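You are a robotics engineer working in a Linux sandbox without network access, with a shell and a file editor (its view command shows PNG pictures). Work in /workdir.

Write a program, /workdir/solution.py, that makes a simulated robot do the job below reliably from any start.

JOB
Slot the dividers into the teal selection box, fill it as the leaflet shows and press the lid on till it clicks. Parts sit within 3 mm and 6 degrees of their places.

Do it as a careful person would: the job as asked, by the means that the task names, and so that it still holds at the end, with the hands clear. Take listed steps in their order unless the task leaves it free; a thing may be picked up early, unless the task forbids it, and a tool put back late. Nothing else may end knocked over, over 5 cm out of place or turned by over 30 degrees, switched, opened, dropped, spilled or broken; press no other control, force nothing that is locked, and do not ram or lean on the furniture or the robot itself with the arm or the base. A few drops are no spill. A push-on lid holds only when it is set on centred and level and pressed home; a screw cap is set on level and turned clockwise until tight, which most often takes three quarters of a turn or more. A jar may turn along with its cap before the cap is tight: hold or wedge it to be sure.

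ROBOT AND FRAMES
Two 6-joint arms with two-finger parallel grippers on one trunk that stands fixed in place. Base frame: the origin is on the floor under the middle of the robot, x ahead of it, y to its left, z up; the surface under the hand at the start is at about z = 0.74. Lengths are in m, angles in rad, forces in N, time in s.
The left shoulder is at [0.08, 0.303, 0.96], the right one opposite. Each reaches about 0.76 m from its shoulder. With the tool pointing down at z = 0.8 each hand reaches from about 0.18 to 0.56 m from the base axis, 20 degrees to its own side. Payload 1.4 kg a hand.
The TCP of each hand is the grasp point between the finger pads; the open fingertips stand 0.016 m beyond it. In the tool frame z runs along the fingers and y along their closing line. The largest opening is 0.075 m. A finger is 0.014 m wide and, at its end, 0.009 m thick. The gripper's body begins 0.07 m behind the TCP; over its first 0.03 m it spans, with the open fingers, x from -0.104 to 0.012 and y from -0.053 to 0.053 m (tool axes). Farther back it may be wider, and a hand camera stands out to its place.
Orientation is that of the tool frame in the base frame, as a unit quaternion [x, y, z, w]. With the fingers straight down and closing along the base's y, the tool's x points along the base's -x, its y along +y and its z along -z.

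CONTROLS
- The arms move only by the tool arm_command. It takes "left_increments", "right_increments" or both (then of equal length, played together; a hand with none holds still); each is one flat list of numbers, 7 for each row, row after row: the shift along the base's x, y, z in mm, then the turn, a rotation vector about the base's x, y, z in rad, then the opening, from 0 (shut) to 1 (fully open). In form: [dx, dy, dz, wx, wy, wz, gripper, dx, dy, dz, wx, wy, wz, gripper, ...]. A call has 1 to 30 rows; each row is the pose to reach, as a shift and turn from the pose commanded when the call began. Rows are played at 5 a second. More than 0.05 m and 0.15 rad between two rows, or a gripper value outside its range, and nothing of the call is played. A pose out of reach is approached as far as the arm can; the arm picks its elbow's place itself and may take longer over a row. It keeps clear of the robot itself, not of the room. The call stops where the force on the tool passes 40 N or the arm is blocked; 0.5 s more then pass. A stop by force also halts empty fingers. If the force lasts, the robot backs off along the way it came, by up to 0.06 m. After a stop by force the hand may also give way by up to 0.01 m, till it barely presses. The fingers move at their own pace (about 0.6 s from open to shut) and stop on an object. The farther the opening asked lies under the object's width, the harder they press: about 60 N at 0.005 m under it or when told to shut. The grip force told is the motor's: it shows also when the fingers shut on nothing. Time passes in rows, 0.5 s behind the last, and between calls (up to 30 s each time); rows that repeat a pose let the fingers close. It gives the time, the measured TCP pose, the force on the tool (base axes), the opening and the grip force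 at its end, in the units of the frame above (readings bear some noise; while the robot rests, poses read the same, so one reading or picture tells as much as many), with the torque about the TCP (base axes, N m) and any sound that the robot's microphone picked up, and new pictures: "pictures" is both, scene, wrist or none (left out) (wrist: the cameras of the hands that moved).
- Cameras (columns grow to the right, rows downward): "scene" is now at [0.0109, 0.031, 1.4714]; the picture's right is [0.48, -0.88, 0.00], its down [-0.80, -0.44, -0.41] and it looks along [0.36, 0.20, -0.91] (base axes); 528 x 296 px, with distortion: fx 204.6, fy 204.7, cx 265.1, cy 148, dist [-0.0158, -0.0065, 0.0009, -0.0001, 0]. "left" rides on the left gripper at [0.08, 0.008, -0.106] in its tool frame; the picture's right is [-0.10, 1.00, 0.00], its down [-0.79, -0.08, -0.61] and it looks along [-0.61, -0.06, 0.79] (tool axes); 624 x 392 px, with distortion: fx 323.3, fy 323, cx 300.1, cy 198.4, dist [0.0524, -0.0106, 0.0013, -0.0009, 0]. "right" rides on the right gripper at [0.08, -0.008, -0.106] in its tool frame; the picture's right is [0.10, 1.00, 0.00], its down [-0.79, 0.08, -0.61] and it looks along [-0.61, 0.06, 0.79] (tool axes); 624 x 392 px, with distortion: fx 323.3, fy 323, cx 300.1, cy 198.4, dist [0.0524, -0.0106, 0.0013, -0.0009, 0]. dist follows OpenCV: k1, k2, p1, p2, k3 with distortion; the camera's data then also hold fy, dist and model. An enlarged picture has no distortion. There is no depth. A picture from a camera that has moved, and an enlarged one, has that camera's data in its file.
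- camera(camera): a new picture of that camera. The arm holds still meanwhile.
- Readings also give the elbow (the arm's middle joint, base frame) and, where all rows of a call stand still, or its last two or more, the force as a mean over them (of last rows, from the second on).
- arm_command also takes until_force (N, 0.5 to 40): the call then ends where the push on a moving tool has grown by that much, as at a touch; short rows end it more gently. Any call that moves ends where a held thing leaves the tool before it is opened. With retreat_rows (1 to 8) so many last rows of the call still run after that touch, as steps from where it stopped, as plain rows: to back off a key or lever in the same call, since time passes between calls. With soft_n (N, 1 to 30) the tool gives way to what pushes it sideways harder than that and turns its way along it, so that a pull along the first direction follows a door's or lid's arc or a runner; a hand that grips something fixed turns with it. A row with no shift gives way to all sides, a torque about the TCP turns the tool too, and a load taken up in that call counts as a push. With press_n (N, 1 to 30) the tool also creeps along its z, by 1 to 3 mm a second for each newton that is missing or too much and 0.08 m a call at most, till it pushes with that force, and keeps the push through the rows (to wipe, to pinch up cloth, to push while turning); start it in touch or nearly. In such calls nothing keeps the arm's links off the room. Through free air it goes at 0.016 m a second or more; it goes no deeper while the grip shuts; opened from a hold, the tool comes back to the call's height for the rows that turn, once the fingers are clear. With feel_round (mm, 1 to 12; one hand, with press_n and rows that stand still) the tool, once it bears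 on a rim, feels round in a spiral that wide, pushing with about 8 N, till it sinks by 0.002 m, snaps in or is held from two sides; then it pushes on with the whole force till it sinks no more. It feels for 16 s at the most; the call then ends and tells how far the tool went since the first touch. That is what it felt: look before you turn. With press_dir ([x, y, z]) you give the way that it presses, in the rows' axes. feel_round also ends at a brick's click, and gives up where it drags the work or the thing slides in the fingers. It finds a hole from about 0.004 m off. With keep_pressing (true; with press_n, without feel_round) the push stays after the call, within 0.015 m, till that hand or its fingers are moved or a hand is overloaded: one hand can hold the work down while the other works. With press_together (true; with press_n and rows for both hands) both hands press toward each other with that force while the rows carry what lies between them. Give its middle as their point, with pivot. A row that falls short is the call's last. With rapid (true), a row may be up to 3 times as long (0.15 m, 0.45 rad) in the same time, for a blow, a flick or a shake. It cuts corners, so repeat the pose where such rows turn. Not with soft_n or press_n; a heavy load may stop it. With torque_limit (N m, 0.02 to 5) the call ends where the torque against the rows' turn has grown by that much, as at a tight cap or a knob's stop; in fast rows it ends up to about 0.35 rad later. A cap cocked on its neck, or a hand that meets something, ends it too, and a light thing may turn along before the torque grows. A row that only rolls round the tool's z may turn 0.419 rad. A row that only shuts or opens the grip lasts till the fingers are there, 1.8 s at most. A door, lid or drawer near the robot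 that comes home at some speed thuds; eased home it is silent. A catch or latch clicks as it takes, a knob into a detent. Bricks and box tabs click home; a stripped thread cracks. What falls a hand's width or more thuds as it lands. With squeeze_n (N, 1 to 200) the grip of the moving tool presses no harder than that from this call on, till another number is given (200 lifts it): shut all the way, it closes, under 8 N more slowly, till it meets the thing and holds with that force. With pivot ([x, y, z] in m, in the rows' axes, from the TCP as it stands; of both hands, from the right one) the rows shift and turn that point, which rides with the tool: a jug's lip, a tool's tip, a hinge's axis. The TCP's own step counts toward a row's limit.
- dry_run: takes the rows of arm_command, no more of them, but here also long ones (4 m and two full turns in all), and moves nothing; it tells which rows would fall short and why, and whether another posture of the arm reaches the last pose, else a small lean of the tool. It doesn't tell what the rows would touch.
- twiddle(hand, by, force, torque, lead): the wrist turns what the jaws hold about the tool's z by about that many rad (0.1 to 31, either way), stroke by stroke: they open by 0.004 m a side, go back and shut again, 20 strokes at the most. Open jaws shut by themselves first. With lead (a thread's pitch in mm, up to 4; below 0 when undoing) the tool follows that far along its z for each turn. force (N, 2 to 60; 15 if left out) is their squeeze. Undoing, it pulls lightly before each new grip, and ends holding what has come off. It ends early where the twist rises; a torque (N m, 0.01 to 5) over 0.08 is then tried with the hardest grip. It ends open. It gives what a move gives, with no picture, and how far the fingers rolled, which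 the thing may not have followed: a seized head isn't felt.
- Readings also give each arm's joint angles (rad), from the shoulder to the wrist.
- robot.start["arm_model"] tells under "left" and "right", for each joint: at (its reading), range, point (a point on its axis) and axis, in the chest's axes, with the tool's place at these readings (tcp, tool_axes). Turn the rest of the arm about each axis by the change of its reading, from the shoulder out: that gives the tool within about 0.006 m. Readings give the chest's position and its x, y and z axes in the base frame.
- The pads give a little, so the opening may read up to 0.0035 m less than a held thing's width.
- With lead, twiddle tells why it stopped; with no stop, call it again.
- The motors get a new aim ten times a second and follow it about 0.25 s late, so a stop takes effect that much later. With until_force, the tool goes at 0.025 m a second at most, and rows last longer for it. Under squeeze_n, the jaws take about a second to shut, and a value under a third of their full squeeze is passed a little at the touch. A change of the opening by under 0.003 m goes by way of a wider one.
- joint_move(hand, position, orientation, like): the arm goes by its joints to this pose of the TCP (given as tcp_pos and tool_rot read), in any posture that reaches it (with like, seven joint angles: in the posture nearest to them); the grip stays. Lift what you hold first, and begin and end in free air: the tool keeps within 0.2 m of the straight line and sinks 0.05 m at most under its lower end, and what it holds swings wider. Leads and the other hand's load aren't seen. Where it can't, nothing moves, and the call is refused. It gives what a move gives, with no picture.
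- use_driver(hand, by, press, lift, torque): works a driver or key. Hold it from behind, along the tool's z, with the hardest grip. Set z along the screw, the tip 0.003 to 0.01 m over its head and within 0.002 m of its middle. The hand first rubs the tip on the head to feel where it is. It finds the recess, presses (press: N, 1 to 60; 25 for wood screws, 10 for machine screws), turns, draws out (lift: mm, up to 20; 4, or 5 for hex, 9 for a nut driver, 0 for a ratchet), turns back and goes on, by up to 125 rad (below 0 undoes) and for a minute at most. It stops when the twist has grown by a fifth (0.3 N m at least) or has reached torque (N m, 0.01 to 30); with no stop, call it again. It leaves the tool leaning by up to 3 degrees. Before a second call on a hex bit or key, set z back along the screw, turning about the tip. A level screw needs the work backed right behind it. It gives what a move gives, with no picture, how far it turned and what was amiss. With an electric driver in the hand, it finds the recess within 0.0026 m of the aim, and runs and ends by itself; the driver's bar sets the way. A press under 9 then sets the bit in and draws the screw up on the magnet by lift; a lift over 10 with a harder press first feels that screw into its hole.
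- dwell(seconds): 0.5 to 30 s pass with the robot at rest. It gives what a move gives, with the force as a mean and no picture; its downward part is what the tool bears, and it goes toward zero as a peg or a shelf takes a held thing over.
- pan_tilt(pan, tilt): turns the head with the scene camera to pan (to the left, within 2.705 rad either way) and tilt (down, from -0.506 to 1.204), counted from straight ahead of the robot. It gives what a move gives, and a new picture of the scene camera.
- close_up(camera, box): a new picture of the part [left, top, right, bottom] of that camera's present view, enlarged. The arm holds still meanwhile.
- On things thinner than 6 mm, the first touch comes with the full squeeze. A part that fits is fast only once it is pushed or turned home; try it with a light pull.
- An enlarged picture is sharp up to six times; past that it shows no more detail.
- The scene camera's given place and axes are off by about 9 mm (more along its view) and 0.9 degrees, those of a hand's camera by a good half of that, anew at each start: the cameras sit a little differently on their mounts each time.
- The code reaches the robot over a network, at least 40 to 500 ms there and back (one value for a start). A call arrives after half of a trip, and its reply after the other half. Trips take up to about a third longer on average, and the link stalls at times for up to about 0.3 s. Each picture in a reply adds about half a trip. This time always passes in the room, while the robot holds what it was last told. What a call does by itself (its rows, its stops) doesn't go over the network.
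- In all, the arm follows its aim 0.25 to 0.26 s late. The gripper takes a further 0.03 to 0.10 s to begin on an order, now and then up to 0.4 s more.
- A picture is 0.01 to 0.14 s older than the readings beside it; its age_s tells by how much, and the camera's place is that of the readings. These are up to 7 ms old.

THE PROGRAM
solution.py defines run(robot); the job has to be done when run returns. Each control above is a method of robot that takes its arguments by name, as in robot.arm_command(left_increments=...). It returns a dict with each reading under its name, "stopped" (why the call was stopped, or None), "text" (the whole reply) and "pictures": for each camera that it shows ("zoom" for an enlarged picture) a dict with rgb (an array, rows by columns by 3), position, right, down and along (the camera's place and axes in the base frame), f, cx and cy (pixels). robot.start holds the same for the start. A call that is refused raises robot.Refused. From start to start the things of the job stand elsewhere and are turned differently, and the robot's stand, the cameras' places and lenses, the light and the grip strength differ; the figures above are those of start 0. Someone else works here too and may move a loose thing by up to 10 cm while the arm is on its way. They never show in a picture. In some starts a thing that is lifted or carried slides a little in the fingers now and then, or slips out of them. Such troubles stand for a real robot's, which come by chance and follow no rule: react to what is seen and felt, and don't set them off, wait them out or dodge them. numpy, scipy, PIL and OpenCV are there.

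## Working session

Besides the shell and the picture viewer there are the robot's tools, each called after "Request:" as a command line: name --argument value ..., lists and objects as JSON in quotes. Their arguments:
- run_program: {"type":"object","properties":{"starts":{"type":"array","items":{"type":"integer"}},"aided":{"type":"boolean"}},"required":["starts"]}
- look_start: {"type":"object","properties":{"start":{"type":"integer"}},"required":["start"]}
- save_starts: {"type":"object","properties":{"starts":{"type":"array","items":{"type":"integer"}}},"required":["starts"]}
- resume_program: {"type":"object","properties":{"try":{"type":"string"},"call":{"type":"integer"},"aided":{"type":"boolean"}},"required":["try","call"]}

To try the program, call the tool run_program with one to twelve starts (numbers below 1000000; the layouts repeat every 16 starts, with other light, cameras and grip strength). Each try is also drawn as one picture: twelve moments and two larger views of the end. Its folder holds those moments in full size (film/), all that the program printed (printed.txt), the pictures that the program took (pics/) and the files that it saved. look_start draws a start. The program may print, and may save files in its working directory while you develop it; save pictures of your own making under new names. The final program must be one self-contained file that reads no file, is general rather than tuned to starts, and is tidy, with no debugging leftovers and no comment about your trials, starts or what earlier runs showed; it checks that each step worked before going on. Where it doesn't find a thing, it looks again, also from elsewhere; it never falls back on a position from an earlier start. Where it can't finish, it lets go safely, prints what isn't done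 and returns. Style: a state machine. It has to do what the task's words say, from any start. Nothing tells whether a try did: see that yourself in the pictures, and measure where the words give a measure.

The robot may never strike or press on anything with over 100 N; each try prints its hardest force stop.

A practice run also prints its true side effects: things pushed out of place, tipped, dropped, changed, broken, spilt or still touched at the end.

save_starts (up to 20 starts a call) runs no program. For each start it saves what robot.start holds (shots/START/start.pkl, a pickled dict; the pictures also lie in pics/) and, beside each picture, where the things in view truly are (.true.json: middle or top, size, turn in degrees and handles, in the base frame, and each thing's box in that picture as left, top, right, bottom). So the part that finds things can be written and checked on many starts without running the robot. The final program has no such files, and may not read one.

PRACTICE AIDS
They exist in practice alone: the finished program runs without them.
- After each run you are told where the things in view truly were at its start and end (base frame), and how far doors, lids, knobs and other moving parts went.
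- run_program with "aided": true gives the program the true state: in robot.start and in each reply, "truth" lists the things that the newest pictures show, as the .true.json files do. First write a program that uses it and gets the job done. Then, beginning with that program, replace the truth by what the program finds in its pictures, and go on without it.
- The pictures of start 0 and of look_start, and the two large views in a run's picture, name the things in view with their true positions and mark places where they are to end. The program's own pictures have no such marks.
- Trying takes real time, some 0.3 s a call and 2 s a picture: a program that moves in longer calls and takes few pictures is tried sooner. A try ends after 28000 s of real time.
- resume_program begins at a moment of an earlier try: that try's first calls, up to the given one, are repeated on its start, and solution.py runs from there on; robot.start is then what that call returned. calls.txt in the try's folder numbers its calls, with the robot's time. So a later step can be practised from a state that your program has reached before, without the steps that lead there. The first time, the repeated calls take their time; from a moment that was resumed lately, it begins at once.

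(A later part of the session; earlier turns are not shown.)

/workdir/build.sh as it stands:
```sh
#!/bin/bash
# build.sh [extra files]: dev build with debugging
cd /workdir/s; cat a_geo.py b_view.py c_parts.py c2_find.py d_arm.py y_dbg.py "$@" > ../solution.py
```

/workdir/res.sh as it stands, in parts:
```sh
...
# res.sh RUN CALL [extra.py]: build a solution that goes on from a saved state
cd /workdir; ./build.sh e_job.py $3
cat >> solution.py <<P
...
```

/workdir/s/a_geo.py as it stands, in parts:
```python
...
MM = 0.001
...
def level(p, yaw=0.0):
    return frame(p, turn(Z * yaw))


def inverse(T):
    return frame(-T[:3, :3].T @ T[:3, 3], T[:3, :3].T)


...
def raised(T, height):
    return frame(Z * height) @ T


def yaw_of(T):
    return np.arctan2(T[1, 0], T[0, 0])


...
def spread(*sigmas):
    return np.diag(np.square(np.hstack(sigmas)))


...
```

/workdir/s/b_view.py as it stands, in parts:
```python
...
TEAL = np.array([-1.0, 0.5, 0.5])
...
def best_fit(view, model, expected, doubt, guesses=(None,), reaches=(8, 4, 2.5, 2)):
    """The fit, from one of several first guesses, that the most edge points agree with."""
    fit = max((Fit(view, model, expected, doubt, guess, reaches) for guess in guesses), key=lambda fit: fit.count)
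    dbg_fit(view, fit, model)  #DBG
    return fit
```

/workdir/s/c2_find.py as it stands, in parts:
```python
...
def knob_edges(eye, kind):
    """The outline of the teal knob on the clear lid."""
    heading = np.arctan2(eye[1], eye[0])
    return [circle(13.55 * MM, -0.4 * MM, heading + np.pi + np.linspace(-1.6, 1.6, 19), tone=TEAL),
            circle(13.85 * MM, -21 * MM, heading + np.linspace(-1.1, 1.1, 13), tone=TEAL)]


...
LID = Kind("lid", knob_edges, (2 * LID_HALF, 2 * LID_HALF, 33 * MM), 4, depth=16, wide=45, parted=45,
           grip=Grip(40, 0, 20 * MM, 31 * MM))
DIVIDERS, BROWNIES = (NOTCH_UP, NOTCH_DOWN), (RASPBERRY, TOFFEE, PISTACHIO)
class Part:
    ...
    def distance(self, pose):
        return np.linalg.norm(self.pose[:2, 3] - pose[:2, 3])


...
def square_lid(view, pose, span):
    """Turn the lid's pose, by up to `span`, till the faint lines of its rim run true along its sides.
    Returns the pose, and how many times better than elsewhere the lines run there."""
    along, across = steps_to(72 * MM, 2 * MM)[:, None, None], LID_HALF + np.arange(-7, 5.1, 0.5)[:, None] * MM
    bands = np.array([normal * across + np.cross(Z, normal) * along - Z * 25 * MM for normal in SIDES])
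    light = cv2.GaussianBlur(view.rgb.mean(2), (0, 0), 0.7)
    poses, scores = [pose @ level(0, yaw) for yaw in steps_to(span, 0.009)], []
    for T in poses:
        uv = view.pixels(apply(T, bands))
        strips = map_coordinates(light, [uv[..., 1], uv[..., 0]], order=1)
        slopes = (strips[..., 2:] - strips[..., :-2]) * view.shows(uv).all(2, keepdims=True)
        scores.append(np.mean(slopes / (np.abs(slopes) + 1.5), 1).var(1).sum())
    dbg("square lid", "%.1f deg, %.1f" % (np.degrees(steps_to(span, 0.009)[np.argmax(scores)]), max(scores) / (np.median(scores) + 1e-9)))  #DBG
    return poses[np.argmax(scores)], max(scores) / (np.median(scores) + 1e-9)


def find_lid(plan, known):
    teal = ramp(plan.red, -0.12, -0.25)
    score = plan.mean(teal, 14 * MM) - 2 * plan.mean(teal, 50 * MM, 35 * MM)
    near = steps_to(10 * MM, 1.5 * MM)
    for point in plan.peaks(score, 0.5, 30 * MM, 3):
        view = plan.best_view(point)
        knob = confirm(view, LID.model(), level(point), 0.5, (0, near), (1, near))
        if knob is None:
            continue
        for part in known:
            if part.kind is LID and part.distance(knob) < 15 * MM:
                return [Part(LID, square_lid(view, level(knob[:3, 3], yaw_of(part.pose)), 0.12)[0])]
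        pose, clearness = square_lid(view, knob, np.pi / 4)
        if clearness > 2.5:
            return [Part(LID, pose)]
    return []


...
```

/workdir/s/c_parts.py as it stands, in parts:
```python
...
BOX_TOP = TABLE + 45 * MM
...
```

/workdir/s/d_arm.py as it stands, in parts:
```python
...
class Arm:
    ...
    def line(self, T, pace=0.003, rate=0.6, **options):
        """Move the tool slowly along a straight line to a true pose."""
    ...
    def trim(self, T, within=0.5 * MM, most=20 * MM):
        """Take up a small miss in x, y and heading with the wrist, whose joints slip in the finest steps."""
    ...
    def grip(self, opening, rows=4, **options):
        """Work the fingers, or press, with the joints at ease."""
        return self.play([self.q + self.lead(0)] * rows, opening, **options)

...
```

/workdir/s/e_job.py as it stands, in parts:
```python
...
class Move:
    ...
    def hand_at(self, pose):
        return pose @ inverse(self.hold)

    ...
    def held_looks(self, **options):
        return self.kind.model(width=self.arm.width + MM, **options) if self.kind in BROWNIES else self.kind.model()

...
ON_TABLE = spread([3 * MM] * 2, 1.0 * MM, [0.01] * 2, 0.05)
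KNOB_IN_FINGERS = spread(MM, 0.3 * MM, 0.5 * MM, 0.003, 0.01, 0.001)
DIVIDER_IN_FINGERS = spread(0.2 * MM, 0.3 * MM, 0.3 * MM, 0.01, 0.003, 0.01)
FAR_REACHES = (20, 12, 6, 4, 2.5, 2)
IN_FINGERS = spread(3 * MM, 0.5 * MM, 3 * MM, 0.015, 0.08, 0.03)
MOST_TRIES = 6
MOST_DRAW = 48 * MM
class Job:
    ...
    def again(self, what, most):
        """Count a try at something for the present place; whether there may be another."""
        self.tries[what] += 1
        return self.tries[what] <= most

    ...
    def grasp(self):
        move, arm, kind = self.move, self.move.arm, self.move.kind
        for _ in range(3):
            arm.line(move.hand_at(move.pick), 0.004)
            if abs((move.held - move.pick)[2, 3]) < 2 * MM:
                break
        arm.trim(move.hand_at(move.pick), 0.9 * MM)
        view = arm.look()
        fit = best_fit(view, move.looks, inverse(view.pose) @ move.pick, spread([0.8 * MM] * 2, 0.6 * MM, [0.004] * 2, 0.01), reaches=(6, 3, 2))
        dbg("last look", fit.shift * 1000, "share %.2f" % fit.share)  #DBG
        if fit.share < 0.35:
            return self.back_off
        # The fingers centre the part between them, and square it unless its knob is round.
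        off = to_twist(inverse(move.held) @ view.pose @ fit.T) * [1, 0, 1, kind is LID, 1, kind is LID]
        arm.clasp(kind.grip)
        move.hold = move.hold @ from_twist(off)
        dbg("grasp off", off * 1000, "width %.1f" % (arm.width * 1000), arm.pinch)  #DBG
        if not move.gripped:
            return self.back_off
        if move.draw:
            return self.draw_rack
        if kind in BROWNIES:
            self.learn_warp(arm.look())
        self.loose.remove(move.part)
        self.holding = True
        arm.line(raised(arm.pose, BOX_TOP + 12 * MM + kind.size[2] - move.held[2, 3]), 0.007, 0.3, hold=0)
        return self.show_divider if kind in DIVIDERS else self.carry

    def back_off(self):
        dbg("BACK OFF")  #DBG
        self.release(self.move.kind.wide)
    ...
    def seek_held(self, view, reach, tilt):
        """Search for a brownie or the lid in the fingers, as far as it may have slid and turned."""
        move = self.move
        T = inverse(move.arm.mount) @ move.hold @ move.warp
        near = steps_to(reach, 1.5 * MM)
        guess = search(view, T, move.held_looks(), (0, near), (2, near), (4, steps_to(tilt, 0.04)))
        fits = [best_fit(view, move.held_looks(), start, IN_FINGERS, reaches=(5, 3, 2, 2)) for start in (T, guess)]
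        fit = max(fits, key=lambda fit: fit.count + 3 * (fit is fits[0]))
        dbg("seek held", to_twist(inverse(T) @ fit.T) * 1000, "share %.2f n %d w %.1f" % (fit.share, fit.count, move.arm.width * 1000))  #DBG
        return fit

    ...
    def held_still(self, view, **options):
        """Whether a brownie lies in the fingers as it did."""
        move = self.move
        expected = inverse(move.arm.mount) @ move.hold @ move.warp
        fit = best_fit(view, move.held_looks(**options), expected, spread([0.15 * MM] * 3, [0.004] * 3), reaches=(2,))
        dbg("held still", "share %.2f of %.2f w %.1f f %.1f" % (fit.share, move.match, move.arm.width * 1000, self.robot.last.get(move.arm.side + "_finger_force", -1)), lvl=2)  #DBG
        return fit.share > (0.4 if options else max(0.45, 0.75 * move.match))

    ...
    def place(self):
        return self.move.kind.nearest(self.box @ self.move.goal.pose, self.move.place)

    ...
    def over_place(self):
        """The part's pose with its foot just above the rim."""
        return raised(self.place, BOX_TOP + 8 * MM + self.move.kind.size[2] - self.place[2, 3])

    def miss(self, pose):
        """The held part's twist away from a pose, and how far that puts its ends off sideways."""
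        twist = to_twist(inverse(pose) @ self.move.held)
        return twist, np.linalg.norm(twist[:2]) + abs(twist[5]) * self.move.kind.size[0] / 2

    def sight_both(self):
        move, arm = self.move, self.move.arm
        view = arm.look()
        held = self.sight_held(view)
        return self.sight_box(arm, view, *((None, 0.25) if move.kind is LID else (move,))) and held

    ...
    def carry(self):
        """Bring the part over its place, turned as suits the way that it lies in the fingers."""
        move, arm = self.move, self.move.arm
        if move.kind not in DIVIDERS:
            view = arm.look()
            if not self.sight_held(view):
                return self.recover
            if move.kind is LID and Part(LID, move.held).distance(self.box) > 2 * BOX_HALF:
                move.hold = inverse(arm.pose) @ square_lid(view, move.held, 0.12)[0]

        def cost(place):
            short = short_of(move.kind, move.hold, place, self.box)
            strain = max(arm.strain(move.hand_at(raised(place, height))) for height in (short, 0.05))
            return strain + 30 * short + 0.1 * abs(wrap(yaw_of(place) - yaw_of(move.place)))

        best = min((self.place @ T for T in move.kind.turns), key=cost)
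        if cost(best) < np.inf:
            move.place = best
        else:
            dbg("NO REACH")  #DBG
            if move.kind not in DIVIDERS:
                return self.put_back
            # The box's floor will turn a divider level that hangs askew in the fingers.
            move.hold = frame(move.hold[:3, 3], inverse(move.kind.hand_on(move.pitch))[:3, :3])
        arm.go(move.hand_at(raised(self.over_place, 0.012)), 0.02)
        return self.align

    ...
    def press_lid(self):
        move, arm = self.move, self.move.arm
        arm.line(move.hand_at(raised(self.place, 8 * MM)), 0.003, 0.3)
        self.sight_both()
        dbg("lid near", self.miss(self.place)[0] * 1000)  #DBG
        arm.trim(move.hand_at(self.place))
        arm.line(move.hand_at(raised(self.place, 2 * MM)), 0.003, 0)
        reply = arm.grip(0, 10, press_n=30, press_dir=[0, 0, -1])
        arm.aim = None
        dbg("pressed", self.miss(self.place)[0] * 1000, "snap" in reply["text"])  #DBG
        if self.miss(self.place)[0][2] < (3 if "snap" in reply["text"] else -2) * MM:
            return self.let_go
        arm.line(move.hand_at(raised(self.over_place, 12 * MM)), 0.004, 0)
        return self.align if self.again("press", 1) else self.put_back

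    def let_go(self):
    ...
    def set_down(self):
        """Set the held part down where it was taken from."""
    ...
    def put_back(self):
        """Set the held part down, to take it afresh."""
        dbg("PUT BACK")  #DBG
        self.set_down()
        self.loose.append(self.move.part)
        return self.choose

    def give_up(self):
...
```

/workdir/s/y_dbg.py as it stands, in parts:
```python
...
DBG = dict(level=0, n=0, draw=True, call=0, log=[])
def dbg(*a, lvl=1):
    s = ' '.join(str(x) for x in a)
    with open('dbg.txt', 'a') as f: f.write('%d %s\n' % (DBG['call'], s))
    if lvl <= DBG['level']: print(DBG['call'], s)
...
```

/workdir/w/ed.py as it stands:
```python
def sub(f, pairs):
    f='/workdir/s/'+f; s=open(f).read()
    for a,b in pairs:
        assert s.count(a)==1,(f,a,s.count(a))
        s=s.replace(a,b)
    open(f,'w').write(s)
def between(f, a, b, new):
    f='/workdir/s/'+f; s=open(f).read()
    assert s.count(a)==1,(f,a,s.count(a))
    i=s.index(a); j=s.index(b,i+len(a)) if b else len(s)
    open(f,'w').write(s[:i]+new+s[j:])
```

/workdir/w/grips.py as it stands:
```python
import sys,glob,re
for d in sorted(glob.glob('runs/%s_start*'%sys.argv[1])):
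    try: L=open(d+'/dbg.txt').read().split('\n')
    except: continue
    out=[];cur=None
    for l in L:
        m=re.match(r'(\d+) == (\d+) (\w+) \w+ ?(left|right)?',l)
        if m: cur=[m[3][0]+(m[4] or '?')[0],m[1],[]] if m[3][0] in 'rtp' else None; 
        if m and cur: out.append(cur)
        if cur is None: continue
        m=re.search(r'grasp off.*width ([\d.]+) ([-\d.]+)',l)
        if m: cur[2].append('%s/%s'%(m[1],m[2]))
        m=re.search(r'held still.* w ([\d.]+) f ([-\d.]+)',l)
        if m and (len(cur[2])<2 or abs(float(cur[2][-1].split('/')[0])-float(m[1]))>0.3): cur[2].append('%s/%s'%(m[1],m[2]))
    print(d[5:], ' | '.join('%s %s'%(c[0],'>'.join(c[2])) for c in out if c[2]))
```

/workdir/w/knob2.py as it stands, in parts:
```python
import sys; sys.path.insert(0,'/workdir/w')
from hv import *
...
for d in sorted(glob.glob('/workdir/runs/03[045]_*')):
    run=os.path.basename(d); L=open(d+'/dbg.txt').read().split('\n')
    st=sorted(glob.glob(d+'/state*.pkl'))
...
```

```bash
cd /workdir; cp -r s s_bak_042; cat > /tmp/e.py <<'E'
import sys; sys.path.insert(0,'/workdir/w')
from ed import *
sub('c2_find.py',[
('''    """The outline of the teal knob on the clear lid."""''','''    """The outline of the teal knob on the clear lid; all round it there is more red."""'''),
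('heading + np.pi + np.linspace(-1.6, 1.6, 19), tone=TEAL)','heading + np.pi + np.linspace(-1.6, 1.6, 19), tone=-X)'),
('heading + np.linspace(-1.1, 1.1, 13), tone=TEAL)','heading + np.linspace(-1.1, 1.1, 13), tone=-X)'),
('''    """Turn the lid's pose, by up to `span`, till the faint lines of its rim run true along its sides.
    Returns the pose, and how many times better than elsewhere the lines run there."""''',
'''    """Turn the lid's pose, by up to `span`, till the faint lines of its rim run true along its sides.
    Returns None if they run clearly true nowhere."""'''),
('''    return poses[np.argmax(scores)], max(scores) / (np.median(scores) + 1e-9)''',
'''    return poses[np.argmax(scores)] if max(scores) > 2.5 * np.median(scores) else None'''),
('''        for part in known:
            if part.kind is LID and part.distance(knob) < 15 * MM:
                return [Part(LID, square_lid(view, level(knob[:3, 3], yaw_of(part.pose)), 0.12)[0])]
        pose, clearness = square_lid(view, knob, np.pi / 4)
        if clearness > 2.5:
            return [Part(LID, pose)]
''','''        poses = [square_lid(view, knob, np.pi / 4)]
        poses += [level(knob[:3, 3], yaw_of(part.pose)) for part in known if part.kind is LID and part.distance(knob) < 15 * MM]
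        for pose in poses:
            if pose is not None:
                return [Part(LID, pose)]
'''),
])
sub('e_job.py',[
('KNOB_IN_FINGERS = spread(MM, 0.3 * MM, 0.5 * MM, 0.003, 0.01, 0.001)\n','KNOB_IN_FINGERS = spread(4 * MM, 0.4 * MM, 3 * MM, 0.03, 0.03, 0.001)\n'),
('FAR_REACHES = (20, 12, 6, 4, 2.5, 2)\nIN_FINGERS = spread(3 * MM, 0.5 * MM, 3 * MM, 0.015, 0.08, 0.03)\n','BROWNIE_IN_FINGERS = spread(3 * MM, 0.5 * MM, 3 * MM, 0.015, 0.08, 0.03)\nFAR_REACHES = (20, 12, 6, 4, 2.5, 2)\n'),
('''        fits = [best_fit(view, move.held_looks(), start, IN_FINGERS, reaches=(5, 3, 2, 2)) for start in (T, guess)]''',
'''        doubt = KNOB_IN_FINGERS if move.kind is LID else BROWNIE_IN_FINGERS
        fits = [best_fit(view, move.held_looks(), start, doubt, reaches=(5, 3, 2, 2)) for start in (T, guess)]'''),
('''        if kind in BROWNIES:
            if self.held_still(view):
                return True
            fit = self.seek_held(view, 12 * MM, 0.6)
            move.match = fit.share
        else:
            doubt = KNOB_IN_FINGERS if kind is LID else DIVIDER_IN_FINGERS
            fit = best_fit(view, move.held_looks(), inverse(arm.mount) @ move.hold, doubt)
''','''        if kind in BROWNIES and self.held_still(view):
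            return True
        if kind not in DIVIDERS:
            fit = self.seek_held(view, 12 * MM, 0.6 if kind in BROWNIES else 0.16)
            move.match = fit.share
        else:
            fit = best_fit(view, move.held_looks(), inverse(arm.mount) @ move.hold, DIVIDER_IN_FINGERS)
'''),
('''                move.hold = inverse(arm.pose) @ square_lid(view, move.held, 0.12)[0]
''','''                squared = square_lid(view, move.held, 0.12)
                move.hold = move.hold if squared is None else inverse(arm.pose) @ squared
'''),
('''        return raised(self.place, BOX_TOP + 8 * MM + self.move.kind.size[2] - self.place[2, 3])''',
'''        kind = self.move.kind
        return raised(self.place, BOX_TOP + (12 if kind is LID else 8) * MM + kind.size[2] - self.place[2, 3])'''),
('''        arm.line(move.hand_at(raised(self.place, 8 * MM)), 0.003, 0.3)
        self.sight_both()
        dbg("lid near", self.miss(self.place)[0] * 1000)  #DBG
        arm.trim(move.hand_at(self.place))
        arm.line(move.hand_at(raised(self.place, 2 * MM)), 0.003, 0)
        reply = arm.grip(0, 10, press_n=30, press_dir=[0, 0, -1])
        arm.aim = None
        dbg("pressed", self.miss(self.place)[0] * 1000, "snap" in reply["text"])  #DBG
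        if self.miss(self.place)[0][2] < (3 if "snap" in reply["text"] else -2) * MM:
            return self.let_go
        arm.line(move.hand_at(raised(self.over_place, 12 * MM)), 0.004, 0)
        return self.align if self.again("press", 1) else self.put_back
''','''        arm.line(move.hand_at(raised(self.place, 9 * MM)), 0.003, 0.3)
        seen = self.sight_both()
        dbg("lid near", self.miss(self.place)[0] * 1000)  #DBG
        arm.trim(move.hand_at(self.place))
        dbg("lid trimmed", self.miss(self.place)[0] * 1000)  #DBG
        if seen and self.miss(self.place)[1] < 2.5 * MM:
            arm.line(move.hand_at(raised(self.place, 2 * MM)), 0.003, 0)
            reply = arm.grip(0, 10, press_n=30, press_dir=[0, 0, -1])
            arm.aim = None
            dbg("pressed", self.miss(self.place)[0] * 1000, "snap" in reply["text"])  #DBG
            if self.miss(self.place)[0][2] < (3 if "snap" in reply["text"] else -2) * MM:
                return self.let_go
        arm.line(move.hand_at(raised(self.over_place, 12 * MM)), 0.004, 0)
        return self.put_back if self.again("press", 8) and self.tries["press"] % 3 == 0 else self.align if self.tries["press"] <= 8 else self.give_up
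'''),
])
E
python3 /tmp/e.py; grep -n "square lid" runs/03[045]_*/dbg.txt | awk -F: '{print $1,$3}' | cut -c6- | tr '\n' ';' | sed 's/\/dbg.txt//g; s/square lid//g'
```

```text
035_start49 40  15.5 deg, 806.8;035_start49 356  -0.5 deg, 8.3;035_start49 364  0.0 deg, 3.0;035_start50 40  5.2 deg, 377.1;035_start50 411  0.0 deg, 5.9;035_start50 418  0.0 deg, 5.5;035_start51 40  -6.2 deg, 514.1;035_start51 393  -0.5 deg, 3.2;035_start51 401  0.0 deg, 6.7;035_start52 40  -6.2 deg, 420.0;035_start52 218  -6.2 deg, 395.5;035_start52 323  -6.2 deg, 448.8;035_start52 462  0.0 deg, 3.6;035_start52 474  -0.5 deg, 6.7;035_start52 558  -2.1 deg, 3.0;035_start52 570  0.5 deg, 3.5;035_start52 580  0.5 deg, 8.2;035_start53 780  21.7 deg, 72.4;035_start53 783  0.0 deg, 5.7;035_start53 792  0.0 deg, 3.8;035_start54 40  0.0 deg, 428.4;035_start54 511  -0.5 deg, 7.1;035_start54 522  6.2 deg, 1.9;035_start54 556  -6.2 deg, 18.7;035_start54 566  0.5 deg, 4.2;035_start55 40  -13.4 deg, 567.1;035_start55 413  0.0 deg, 5.8;035_start55 423  0.0 deg, 6.3;035_start55 430  -0.5 deg, 5.2;035_start57 40  -19.1 deg, 476.0;035_start57 184  -19.1 deg, 551.3;035_start57 442  0.5 deg, 6.1;035_start57 467  0.0 deg, 6.5;035_start57 474  0.5 deg, 3.0;
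```

```bash
cd /workdir; cat > /tmp/e.py <<'E'
import sys; sys.path.insert(0,'/workdir/w')
from ed import *
sub('c2_find.py',[
('''        poses = [square_lid(view, knob, np.pi / 4)]
        poses += [level(knob[:3, 3], yaw_of(part.pose)) for part in known if part.kind is LID and part.distance(knob) < 15 * MM]
        for pose in poses:
            if pose is not None:
                return [Part(LID, pose)]
''','''        for part in known:
            if part.kind is LID and part.distance(knob) < 15 * MM:
                return [Part(LID, level(knob[:3, 3], yaw_of(part.pose)))]
        pose = square_lid(view, knob, np.pi / 4)
        if pose is not None:
            return [Part(LID, pose)]
'''),
])
sub('e_job.py',[
('''        arm.line(move.hand_at(raised(self.over_place, 12 * MM)), 0.004, 0)
        return self.put_back if self.again("press", 8) and self.tries["press"] % 3 == 0 else self.align if self.tries["press"] <= 8 else self.give_up
''','''        return self.recover
'''),
('''        self.set_down()
        self.loose.append(self.move.part)
        return self.choose
''','''        self.set_down()
        return self.survey
'''),
])
E
python3 /tmp/e.py; ./build.sh e_job.py; python3 w/lint.py
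```

```text
undefined set()
attrs {'self.STEP', 'plan.STEP', 'kind.dots', 'kind.dot_radius', 'self.__dict__', 'kind.layers', 'arm.__dict__'}
unused {'truth', 'dbg_keep', 'dbg_resume', '_'}
```

Request:
run_program --starts '[200,201,202,203,204,205,206,207]'

```text
start 200: the program ran to its end; ended at 859 s after 432 calls; force stops 0; side effects: none; picture: runs/043_start200/film.png
truly, at the start (base frame, m): cream divider middle [0.209, -0.256, 0.759], turned -89.0 degrees; cream divider middle [0.242, -0.255, 0.759], turned -89.0 degrees; cream divider middle [0.275, -0.255, 0.759], turned -89.0 degrees; cream divider middle [0.308, -0.254, 0.759], turned -89.0 degrees; raspberry brownie middle [0.325, 0.152, 0.759], turned -92.0 degrees; toffee brownie middle [0.349, 0.277, 0.759], turned 94.0 degrees; toffee brownie middle [0.413, 0.287, 0.759], turned -94.0 degrees; toffee brownie middle [0.504, 0.29, 0.759], turned 147.0 degrees; toffee brownie middle [0.483, 0.21, 0.759], turned -92.0 degrees; pistachio blondie middle [0.308, 0.219, 0.759], turned 3.0 degrees; pistachio blondie middle [0.407, 0.216, 0.759], turned -94.0 degrees; pistachio blondie middle [0.409, 0.131, 0.759], turned 13.0 degrees; pistachio blondie middle [0.477, 0.139, 0.759], turned -92.0 degrees; clear lid middle [0.461, -0.258, 0.756], turned -86.0 degrees; teal selection box middle [0.29, -0.015, 0.765], turned -90.0 degrees; divider rack middle [0.258, -0.255, 0.748], turned -89.0 degrees
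truly, at the end (base frame, m): cream divider middle [0.264, -0.015, 0.761], turned -90.0 degrees; cream divider middle [0.317, -0.014, 0.761], turned -90.0 degrees; cream divider middle [0.29, 0.012, 0.761], turned 1.0 degrees; cream divider middle [0.291, -0.041, 0.761], turned 1.0 degrees; raspberry brownie middle [0.292, -0.014, 0.765], turned -90.0 degrees; toffee brownie middle [0.342, -0.014, 0.765], turned 90.0 degrees; toffee brownie middle [0.238, -0.015, 0.765], turned -90.0 degrees; toffee brownie middle [0.29, 0.038, 0.765], turned 0.0 degrees; toffee brownie middle [0.289, -0.066, 0.765], turned -90.0 degrees; pistachio blondie middle [0.342, -0.068, 0.765], turned 0.0 degrees; pistachio blondie middle [0.238, 0.037, 0.765], turned -89.0 degrees; pistachio blondie middle [0.343, 0.038, 0.765], turned 1.0 degrees; pistachio blondie middle [0.237, -0.066, 0.765], turned -90.0 degrees; clear lid middle [0.29, -0.015, 0.793], turned -90.0 degrees; orange tip cover middle [0.309, 0.51, 0.761], turned -90.0 degrees; green tip cover middle [0.372, 0.51, 0.761], turned -90.0 degrees
The box is filled and its lid is on.

start 201: the program ran to its end; ended at 1108 s after 600 calls; force stops 0; side effects: none; picture: runs/043_start201/film.png
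truly, at the start (base frame, m): 
truly, at the end (base frame, m): cream divider middle [0.417, -0.014, 0.761], turned -90.0 degrees; cream divider middle [0.364, -0.014, 0.761], turned -90.0 degrees; cream divider middle [0.391, 0.012, 0.761], turned -180.0 degrees; cream divider middle [0.39, -0.04, 0.761], turned -180.0 degrees; raspberry brownie middle [0.39, -0.015, 0.765], turned -90.0 degrees; toffee brownie middle [0.338, -0.015, 0.765], turned -90.0 degrees; toffee brownie middle [0.443, -0.015, 0.765], turned -90.0 degrees; toffee brownie middle [0.391, 0.039, 0.765], turned -180.0 degrees; toffee brownie middle [0.39, -0.067, 0.765], turned -90.0 degrees; pistachio blondie middle [0.339, 0.037, 0.765], turned -90.0 degrees; pistachio blondie middle [0.443, 0.037, 0.765], turned -90.0 degrees; pistachio blondie middle [0.338, -0.067, 0.765], turned 180.0 degrees; pistachio blondie middle [0.443, -0.065, 0.765], turned -90.0 degrees; clear lid middle [0.391, -0.014, 0.793], turned -90.0 degrees; pink tip cover middle [0.346, 0.51, 0.761], turned -90.0 degrees; orange tip cover middle [0.409, 0.51, 0.761], turned -90.0 degrees
The box is filled and its lid is on.

start 202: the program ran to its end; ended at 820 s after 462 calls; force stops 0; side effects: none; picture: runs/043_start202/film.png
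truly, at the start (base frame, m): cream divider middle [0.29, -0.237, 0.759], turned -94.0 degrees; cream divider middle [0.323, -0.239, 0.759], turned -94.0 degrees; cream divider middle [0.356, -0.241, 0.759], turned -94.0 degrees; cream divider middle [0.389, -0.244, 0.759], turned -94.0 degrees; raspberry brownie middle [0.391, 0.245, 0.759], turned -73.0 degrees; toffee brownie middle [0.322, 0.392, 0.759], turned -74.0 degrees; toffee brownie middle [0.394, 0.418, 0.759], turned -69.0 degrees; toffee brownie middle [0.483, 0.446, 0.759], turned 51.0 degrees; toffee brownie middle [0.497, 0.372, 0.759], turned -58.0 degrees; pistachio blondie middle [0.346, 0.325, 0.759], turned -74.0 degrees; pistachio blondie middle [0.418, 0.351, 0.759], turned -69.0 degrees; pistachio blondie middle [0.442, 0.284, 0.759], turned -72.0 degrees; pistachio blondie middle [0.513, 0.309, 0.759], turned -67.0 degrees; clear lid middle [0.515, -0.195, 0.756], turned -89.0 degrees; teal selection box middle [0.39, 0.035, 0.765], turned -90.0 degrees; pink tip cover middle [0.346, 0.56, 0.761], turned -90.0 degrees
truly, at the end (base frame, m): cream divider middle [0.363, 0.036, 0.761], turned -90.0 degrees; cream divider middle [0.415, 0.036, 0.761], turned -90.0 degrees; cream divider middle [0.389, 0.01, 0.761], turned 180.0 degrees; cream divider middle [0.389, 0.062, 0.761], turned -180.0 degrees; raspberry brownie middle [0.389, 0.036, 0.765], turned -90.0 degrees; toffee brownie middle [0.388, -0.016, 0.765], turned -90.0 degrees; toffee brownie middle [0.441, 0.035, 0.765], turned -90.0 degrees; toffee brownie middle [0.389, 0.089, 0.765], turned 0.0 degrees; toffee brownie middle [0.337, 0.035, 0.765], turned 0.0 degrees; pistachio blondie middle [0.337, -0.016, 0.765],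 turned -90.0 degrees; pistachio blondie middle [0.337, 0.088, 0.765], turned -90.0 degrees; pistachio blondie middle [0.442, -0.016, 0.765], turned -90.0 degrees; pistachio blondie middle [0.442, 0.089, 0.765], turned -90.0 degrees; clear lid middle [0.389, 0.036, 0.793], turned -90.0 degrees; pink tip cover middle [0.346, 0.56, 0.761], turned -90.0 degrees; orange tip cover middle [0.409, 0.56, 0.761], turned -90.0 degrees
The box is filled and its lid is on.

start 203: the program ran to its end; ended at 904 s after 499 calls; force stops 0; side effects: none; picture: runs/043_start203/film.png
truly, at the start (base frame, m): cream divider middle [0.293, -0.303, 0.759], turned -77.0 degrees; cream divider middle [0.325, -0.296, 0.759], turned -77.0 degrees; cream divider middle [0.358, -0.288, 0.759], turned -77.0 degrees; cream divider middle [0.39, -0.281, 0.759], turned -77.0 degrees; raspberry brownie middle [0.39, 0.164, 0.759], turned -85.0 degrees; toffee brownie middle [0.386, 0.306, 0.759], turned -92.0 degrees; toffee brownie middle [0.449, 0.298, 0.759], turned -20.0 degrees; toffee brownie middle [0.537, 0.324, 0.759], turned -151.0 degrees; toffee brownie middle [0.522, 0.237, 0.759], turned 169.0 degrees; pistachio blondie middle [0.388, 0.235, 0.759], turned -92.0 degrees; pistachio blondie middle [0.464, 0.237, 0.759], turned -87.0 degrees; pistachio blondie middle [0.475, 0.159, 0.759], turned -92.0 degrees; pistachio blondie middle [0.542, 0.169, 0.759], turned -85.0 degrees; clear lid middle [0.518, -0.321, 0.756], turned -89.0 degrees; pink tip cover middle [0.346, 0.46, 0.761], turned -90.0 degrees; white screw ring middle [0.346, 0.52, 0.753], turned -90.0 degrees
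truly, at the end (base frame, m): cream divider middle [0.363, -0.066, 0.761], turned -90.0 degrees; cream divider middle [0.416, -0.066, 0.761], turned -90.0 degrees; cream divider middle [0.39, -0.092, 0.761], turned 0.0 degrees; cream divider middle [0.39, -0.039, 0.761], turned 0.0 degrees; raspberry brownie middle [0.389, -0.066, 0.765], turned -90.0 degrees; toffee brownie middle [0.389, -0.12, 0.765], turned -90.0 degrees; toffee brownie middle [0.337, -0.065, 0.765], turned 0.0 degrees; toffee brownie middle [0.39, -0.013, 0.765], turned 90.0 degrees; toffee brownie middle [0.442, -0.065, 0.765], turned -180.0 degrees; pistachio blondie middle [0.338, -0.119, 0.765], turned -90.0 degrees; pistachio blondie middle [0.442, -0.013, 0.765], turned -90.0 degrees; pistachio blondie middle [0.443, -0.119, 0.765], turned -90.0 degrees; pistachio blondie middle [0.337, -0.014, 0.765], turned 180.0 degrees; clear lid middle [0.39, -0.066, 0.793], turned -90.0 degrees; pink tip cover middle [0.346, 0.46, 0.761], turned -90.0 degrees; orange tip cover middle [0.409, 0.46, 0.761], turned -90.0 degrees
The box is filled and its lid is on.

start 204: the program ran to its end; ended at 825 s after 455 calls; force stops 0; side effects: none; picture: runs/043_start204/film.png
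truly, at the start (base frame, m): 
truly, at the end (base frame, m): cream divider middle [0.313, -0.015, 0.761], turned -90.0 degrees; cream divider middle [0.366, -0.015, 0.761], turned -90.0 degrees; cream divider middle [0.34, -0.042, 0.761], turned 0.0 degrees; cream divider middle [0.34, 0.011, 0.761], turned 0.0 degrees; raspberry brownie middle [0.34, -0.016, 0.765], turned 90.0 degrees; toffee brownie middle [0.339, -0.066, 0.765], turned -90.0 degrees; toffee brownie middle [0.394, -0.015, 0.765], turned -90.0 degrees; toffee brownie middle [0.287, -0.016, 0.765], turned -90.0 degrees; toffee brownie middle [0.34, 0.037, 0.765], turned -90.0 degrees; pistachio blondie middle [0.287, -0.069, 0.765], turned -90.0 degrees; pistachio blondie middle [0.392, 0.036, 0.765], turned -90.0 degrees; pistachio blondie middle [0.392, -0.065, 0.765], turned -90.0 degrees; pistachio blondie middle [0.287, 0.036, 0.765], turned 180.0 degrees; clear lid middle [0.34, -0.015, 0.793], turned -90.0 degrees; pink tip cover middle [0.296, 0.51, 0.761], turned -90.0 degrees; orange tip cover middle [0.359, 0.51, 0.761], turned -90.0 degrees
The box is filled and its lid is on.

start 205: the program ran to its end; ended at 968 s after 570 calls; force stops 0; side effects: none; picture: runs/043_start205/film.png
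truly, at the start (base frame, m): 
truly, at the end (base frame, m): cream divider middle [0.364, -0.115, 0.761], turned -90.0 degrees; cream divider middle [0.417, -0.115, 0.761], turned -90.0 degrees; cream divider middle [0.391, -0.141, 0.761], turned 0.0 degrees; cream divider middle [0.39, -0.088, 0.761], turned 0.0 degrees; raspberry brownie middle [0.39, -0.115, 0.765], turned 0.0 degrees; toffee brownie middle [0.339, -0.115, 0.765], turned -180.0 degrees; toffee brownie middle [0.445, -0.114, 0.765], turned -90.0 degrees; toffee brownie middle [0.39, -0.062, 0.765], turned 0.0 degrees; toffee brownie middle [0.391, -0.167, 0.765], turned -90.0 degrees; pistachio blondie middle [0.442, -0.168, 0.765], turned 180.0 degrees; pistachio blondie middle [0.337, -0.062, 0.765], turned -90.0 degrees; pistachio blondie middle [0.338, -0.168, 0.765], turned -89.0 degrees; pistachio blondie middle [0.441, -0.063, 0.765], turned -90.0 degrees; clear lid middle [0.39, -0.115, 0.793], turned -90.0 degrees; pink tip cover middle [0.346, 0.41, 0.761], turned -90.0 degrees; white screw ring middle [0.346, 0.47, 0.753], turned -90.0 degrees
The box is filled and its lid is on.

start 206: the program ran to its end; ended at 979 s after 508 calls; force stops 0; side effects: none; picture: runs/043_start206/film.png
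truly, at the start (base frame, m): 
truly, at the end (base frame, m): cream divider middle [0.364, -0.116, 0.761], turned -90.0 degrees; cream divider middle [0.417, -0.116, 0.761], turned -90.0 degrees; cream divider middle [0.391, -0.089, 0.761], turned -180.0 degrees; cream divider middle [0.391, -0.142, 0.761], turned -180.0 degrees; raspberry brownie middle [0.391, -0.115, 0.765], turned -89.0 degrees; toffee brownie middle [0.39, -0.061, 0.765], turned -180.0 degrees; toffee brownie middle [0.391, -0.169, 0.765], turned -89.0 degrees; toffee brownie middle [0.339, -0.115, 0.765], turned -179.0 degrees; toffee brownie middle [0.444, -0.116, 0.765], turned -179.0 degrees; pistachio blondie middle [0.443, -0.17, 0.765], turned -90.0 degrees; pistachio blondie middle [0.336, -0.065, 0.765], turned -89.0 degrees; pistachio blondie middle [0.337, -0.168, 0.765], turned -90.0 degrees; pistachio blondie middle [0.442, -0.064, 0.765], turned -89.0 degrees; clear lid middle [0.391, -0.115, 0.793], turned 90.0 degrees; pink tip cover middle [0.346, 0.41, 0.761], turned -90.0 degrees; white screw ring middle [0.346, 0.47, 0.753], turned -90.0 degrees
The box is filled and its lid is on.

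start 207: the program ran to its end; ended at 1128 s after 673 calls; force stops 0; side effects: none; picture: runs/043_start207/film.png
truly, at the start (base frame, m): 
truly, at the end (base frame, m): cream divider middle [0.417, 0.086, 0.761], turned -90.0 degrees; cream divider middle [0.364, 0.086, 0.761], turned -90.0 degrees; cream divider middle [0.391, 0.112, 0.761], turned 0.0 degrees; cream divider middle [0.391, 0.059, 0.761], turned 180.0 degrees; raspberry brownie middle [0.391, 0.086, 0.765], turned -90.0 degrees; toffee brownie middle [0.39, 0.034, 0.765], turned -91.0 degrees; toffee brownie middle [0.442, 0.086, 0.765], turned -90.0 degrees; toffee brownie middle [0.39, 0.136, 0.765], turned -90.0 degrees; toffee brownie middle [0.339, 0.087, 0.765], turned -90.0 degrees; pistachio blondie middle [0.339, 0.034, 0.765], turned -90.0 degrees; pistachio blondie middle [0.444, 0.137, 0.765], turned -90.0 degrees; pistachio blondie middle [0.442, 0.032, 0.765], turned -90.0 degrees; pistachio blondie middle [0.338, 0.137, 0.765], turned -90.0 degrees; clear lid middle [0.531, -0.112, 0.767], turned 163.0 degrees; pink tip cover middle [0.346, 0.61, 0.761], turned -90.0 degrees; orange tip cover middle [0.409, 0.61, 0.761], turned -90.0 degrees
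Not done: 1 x lid
```

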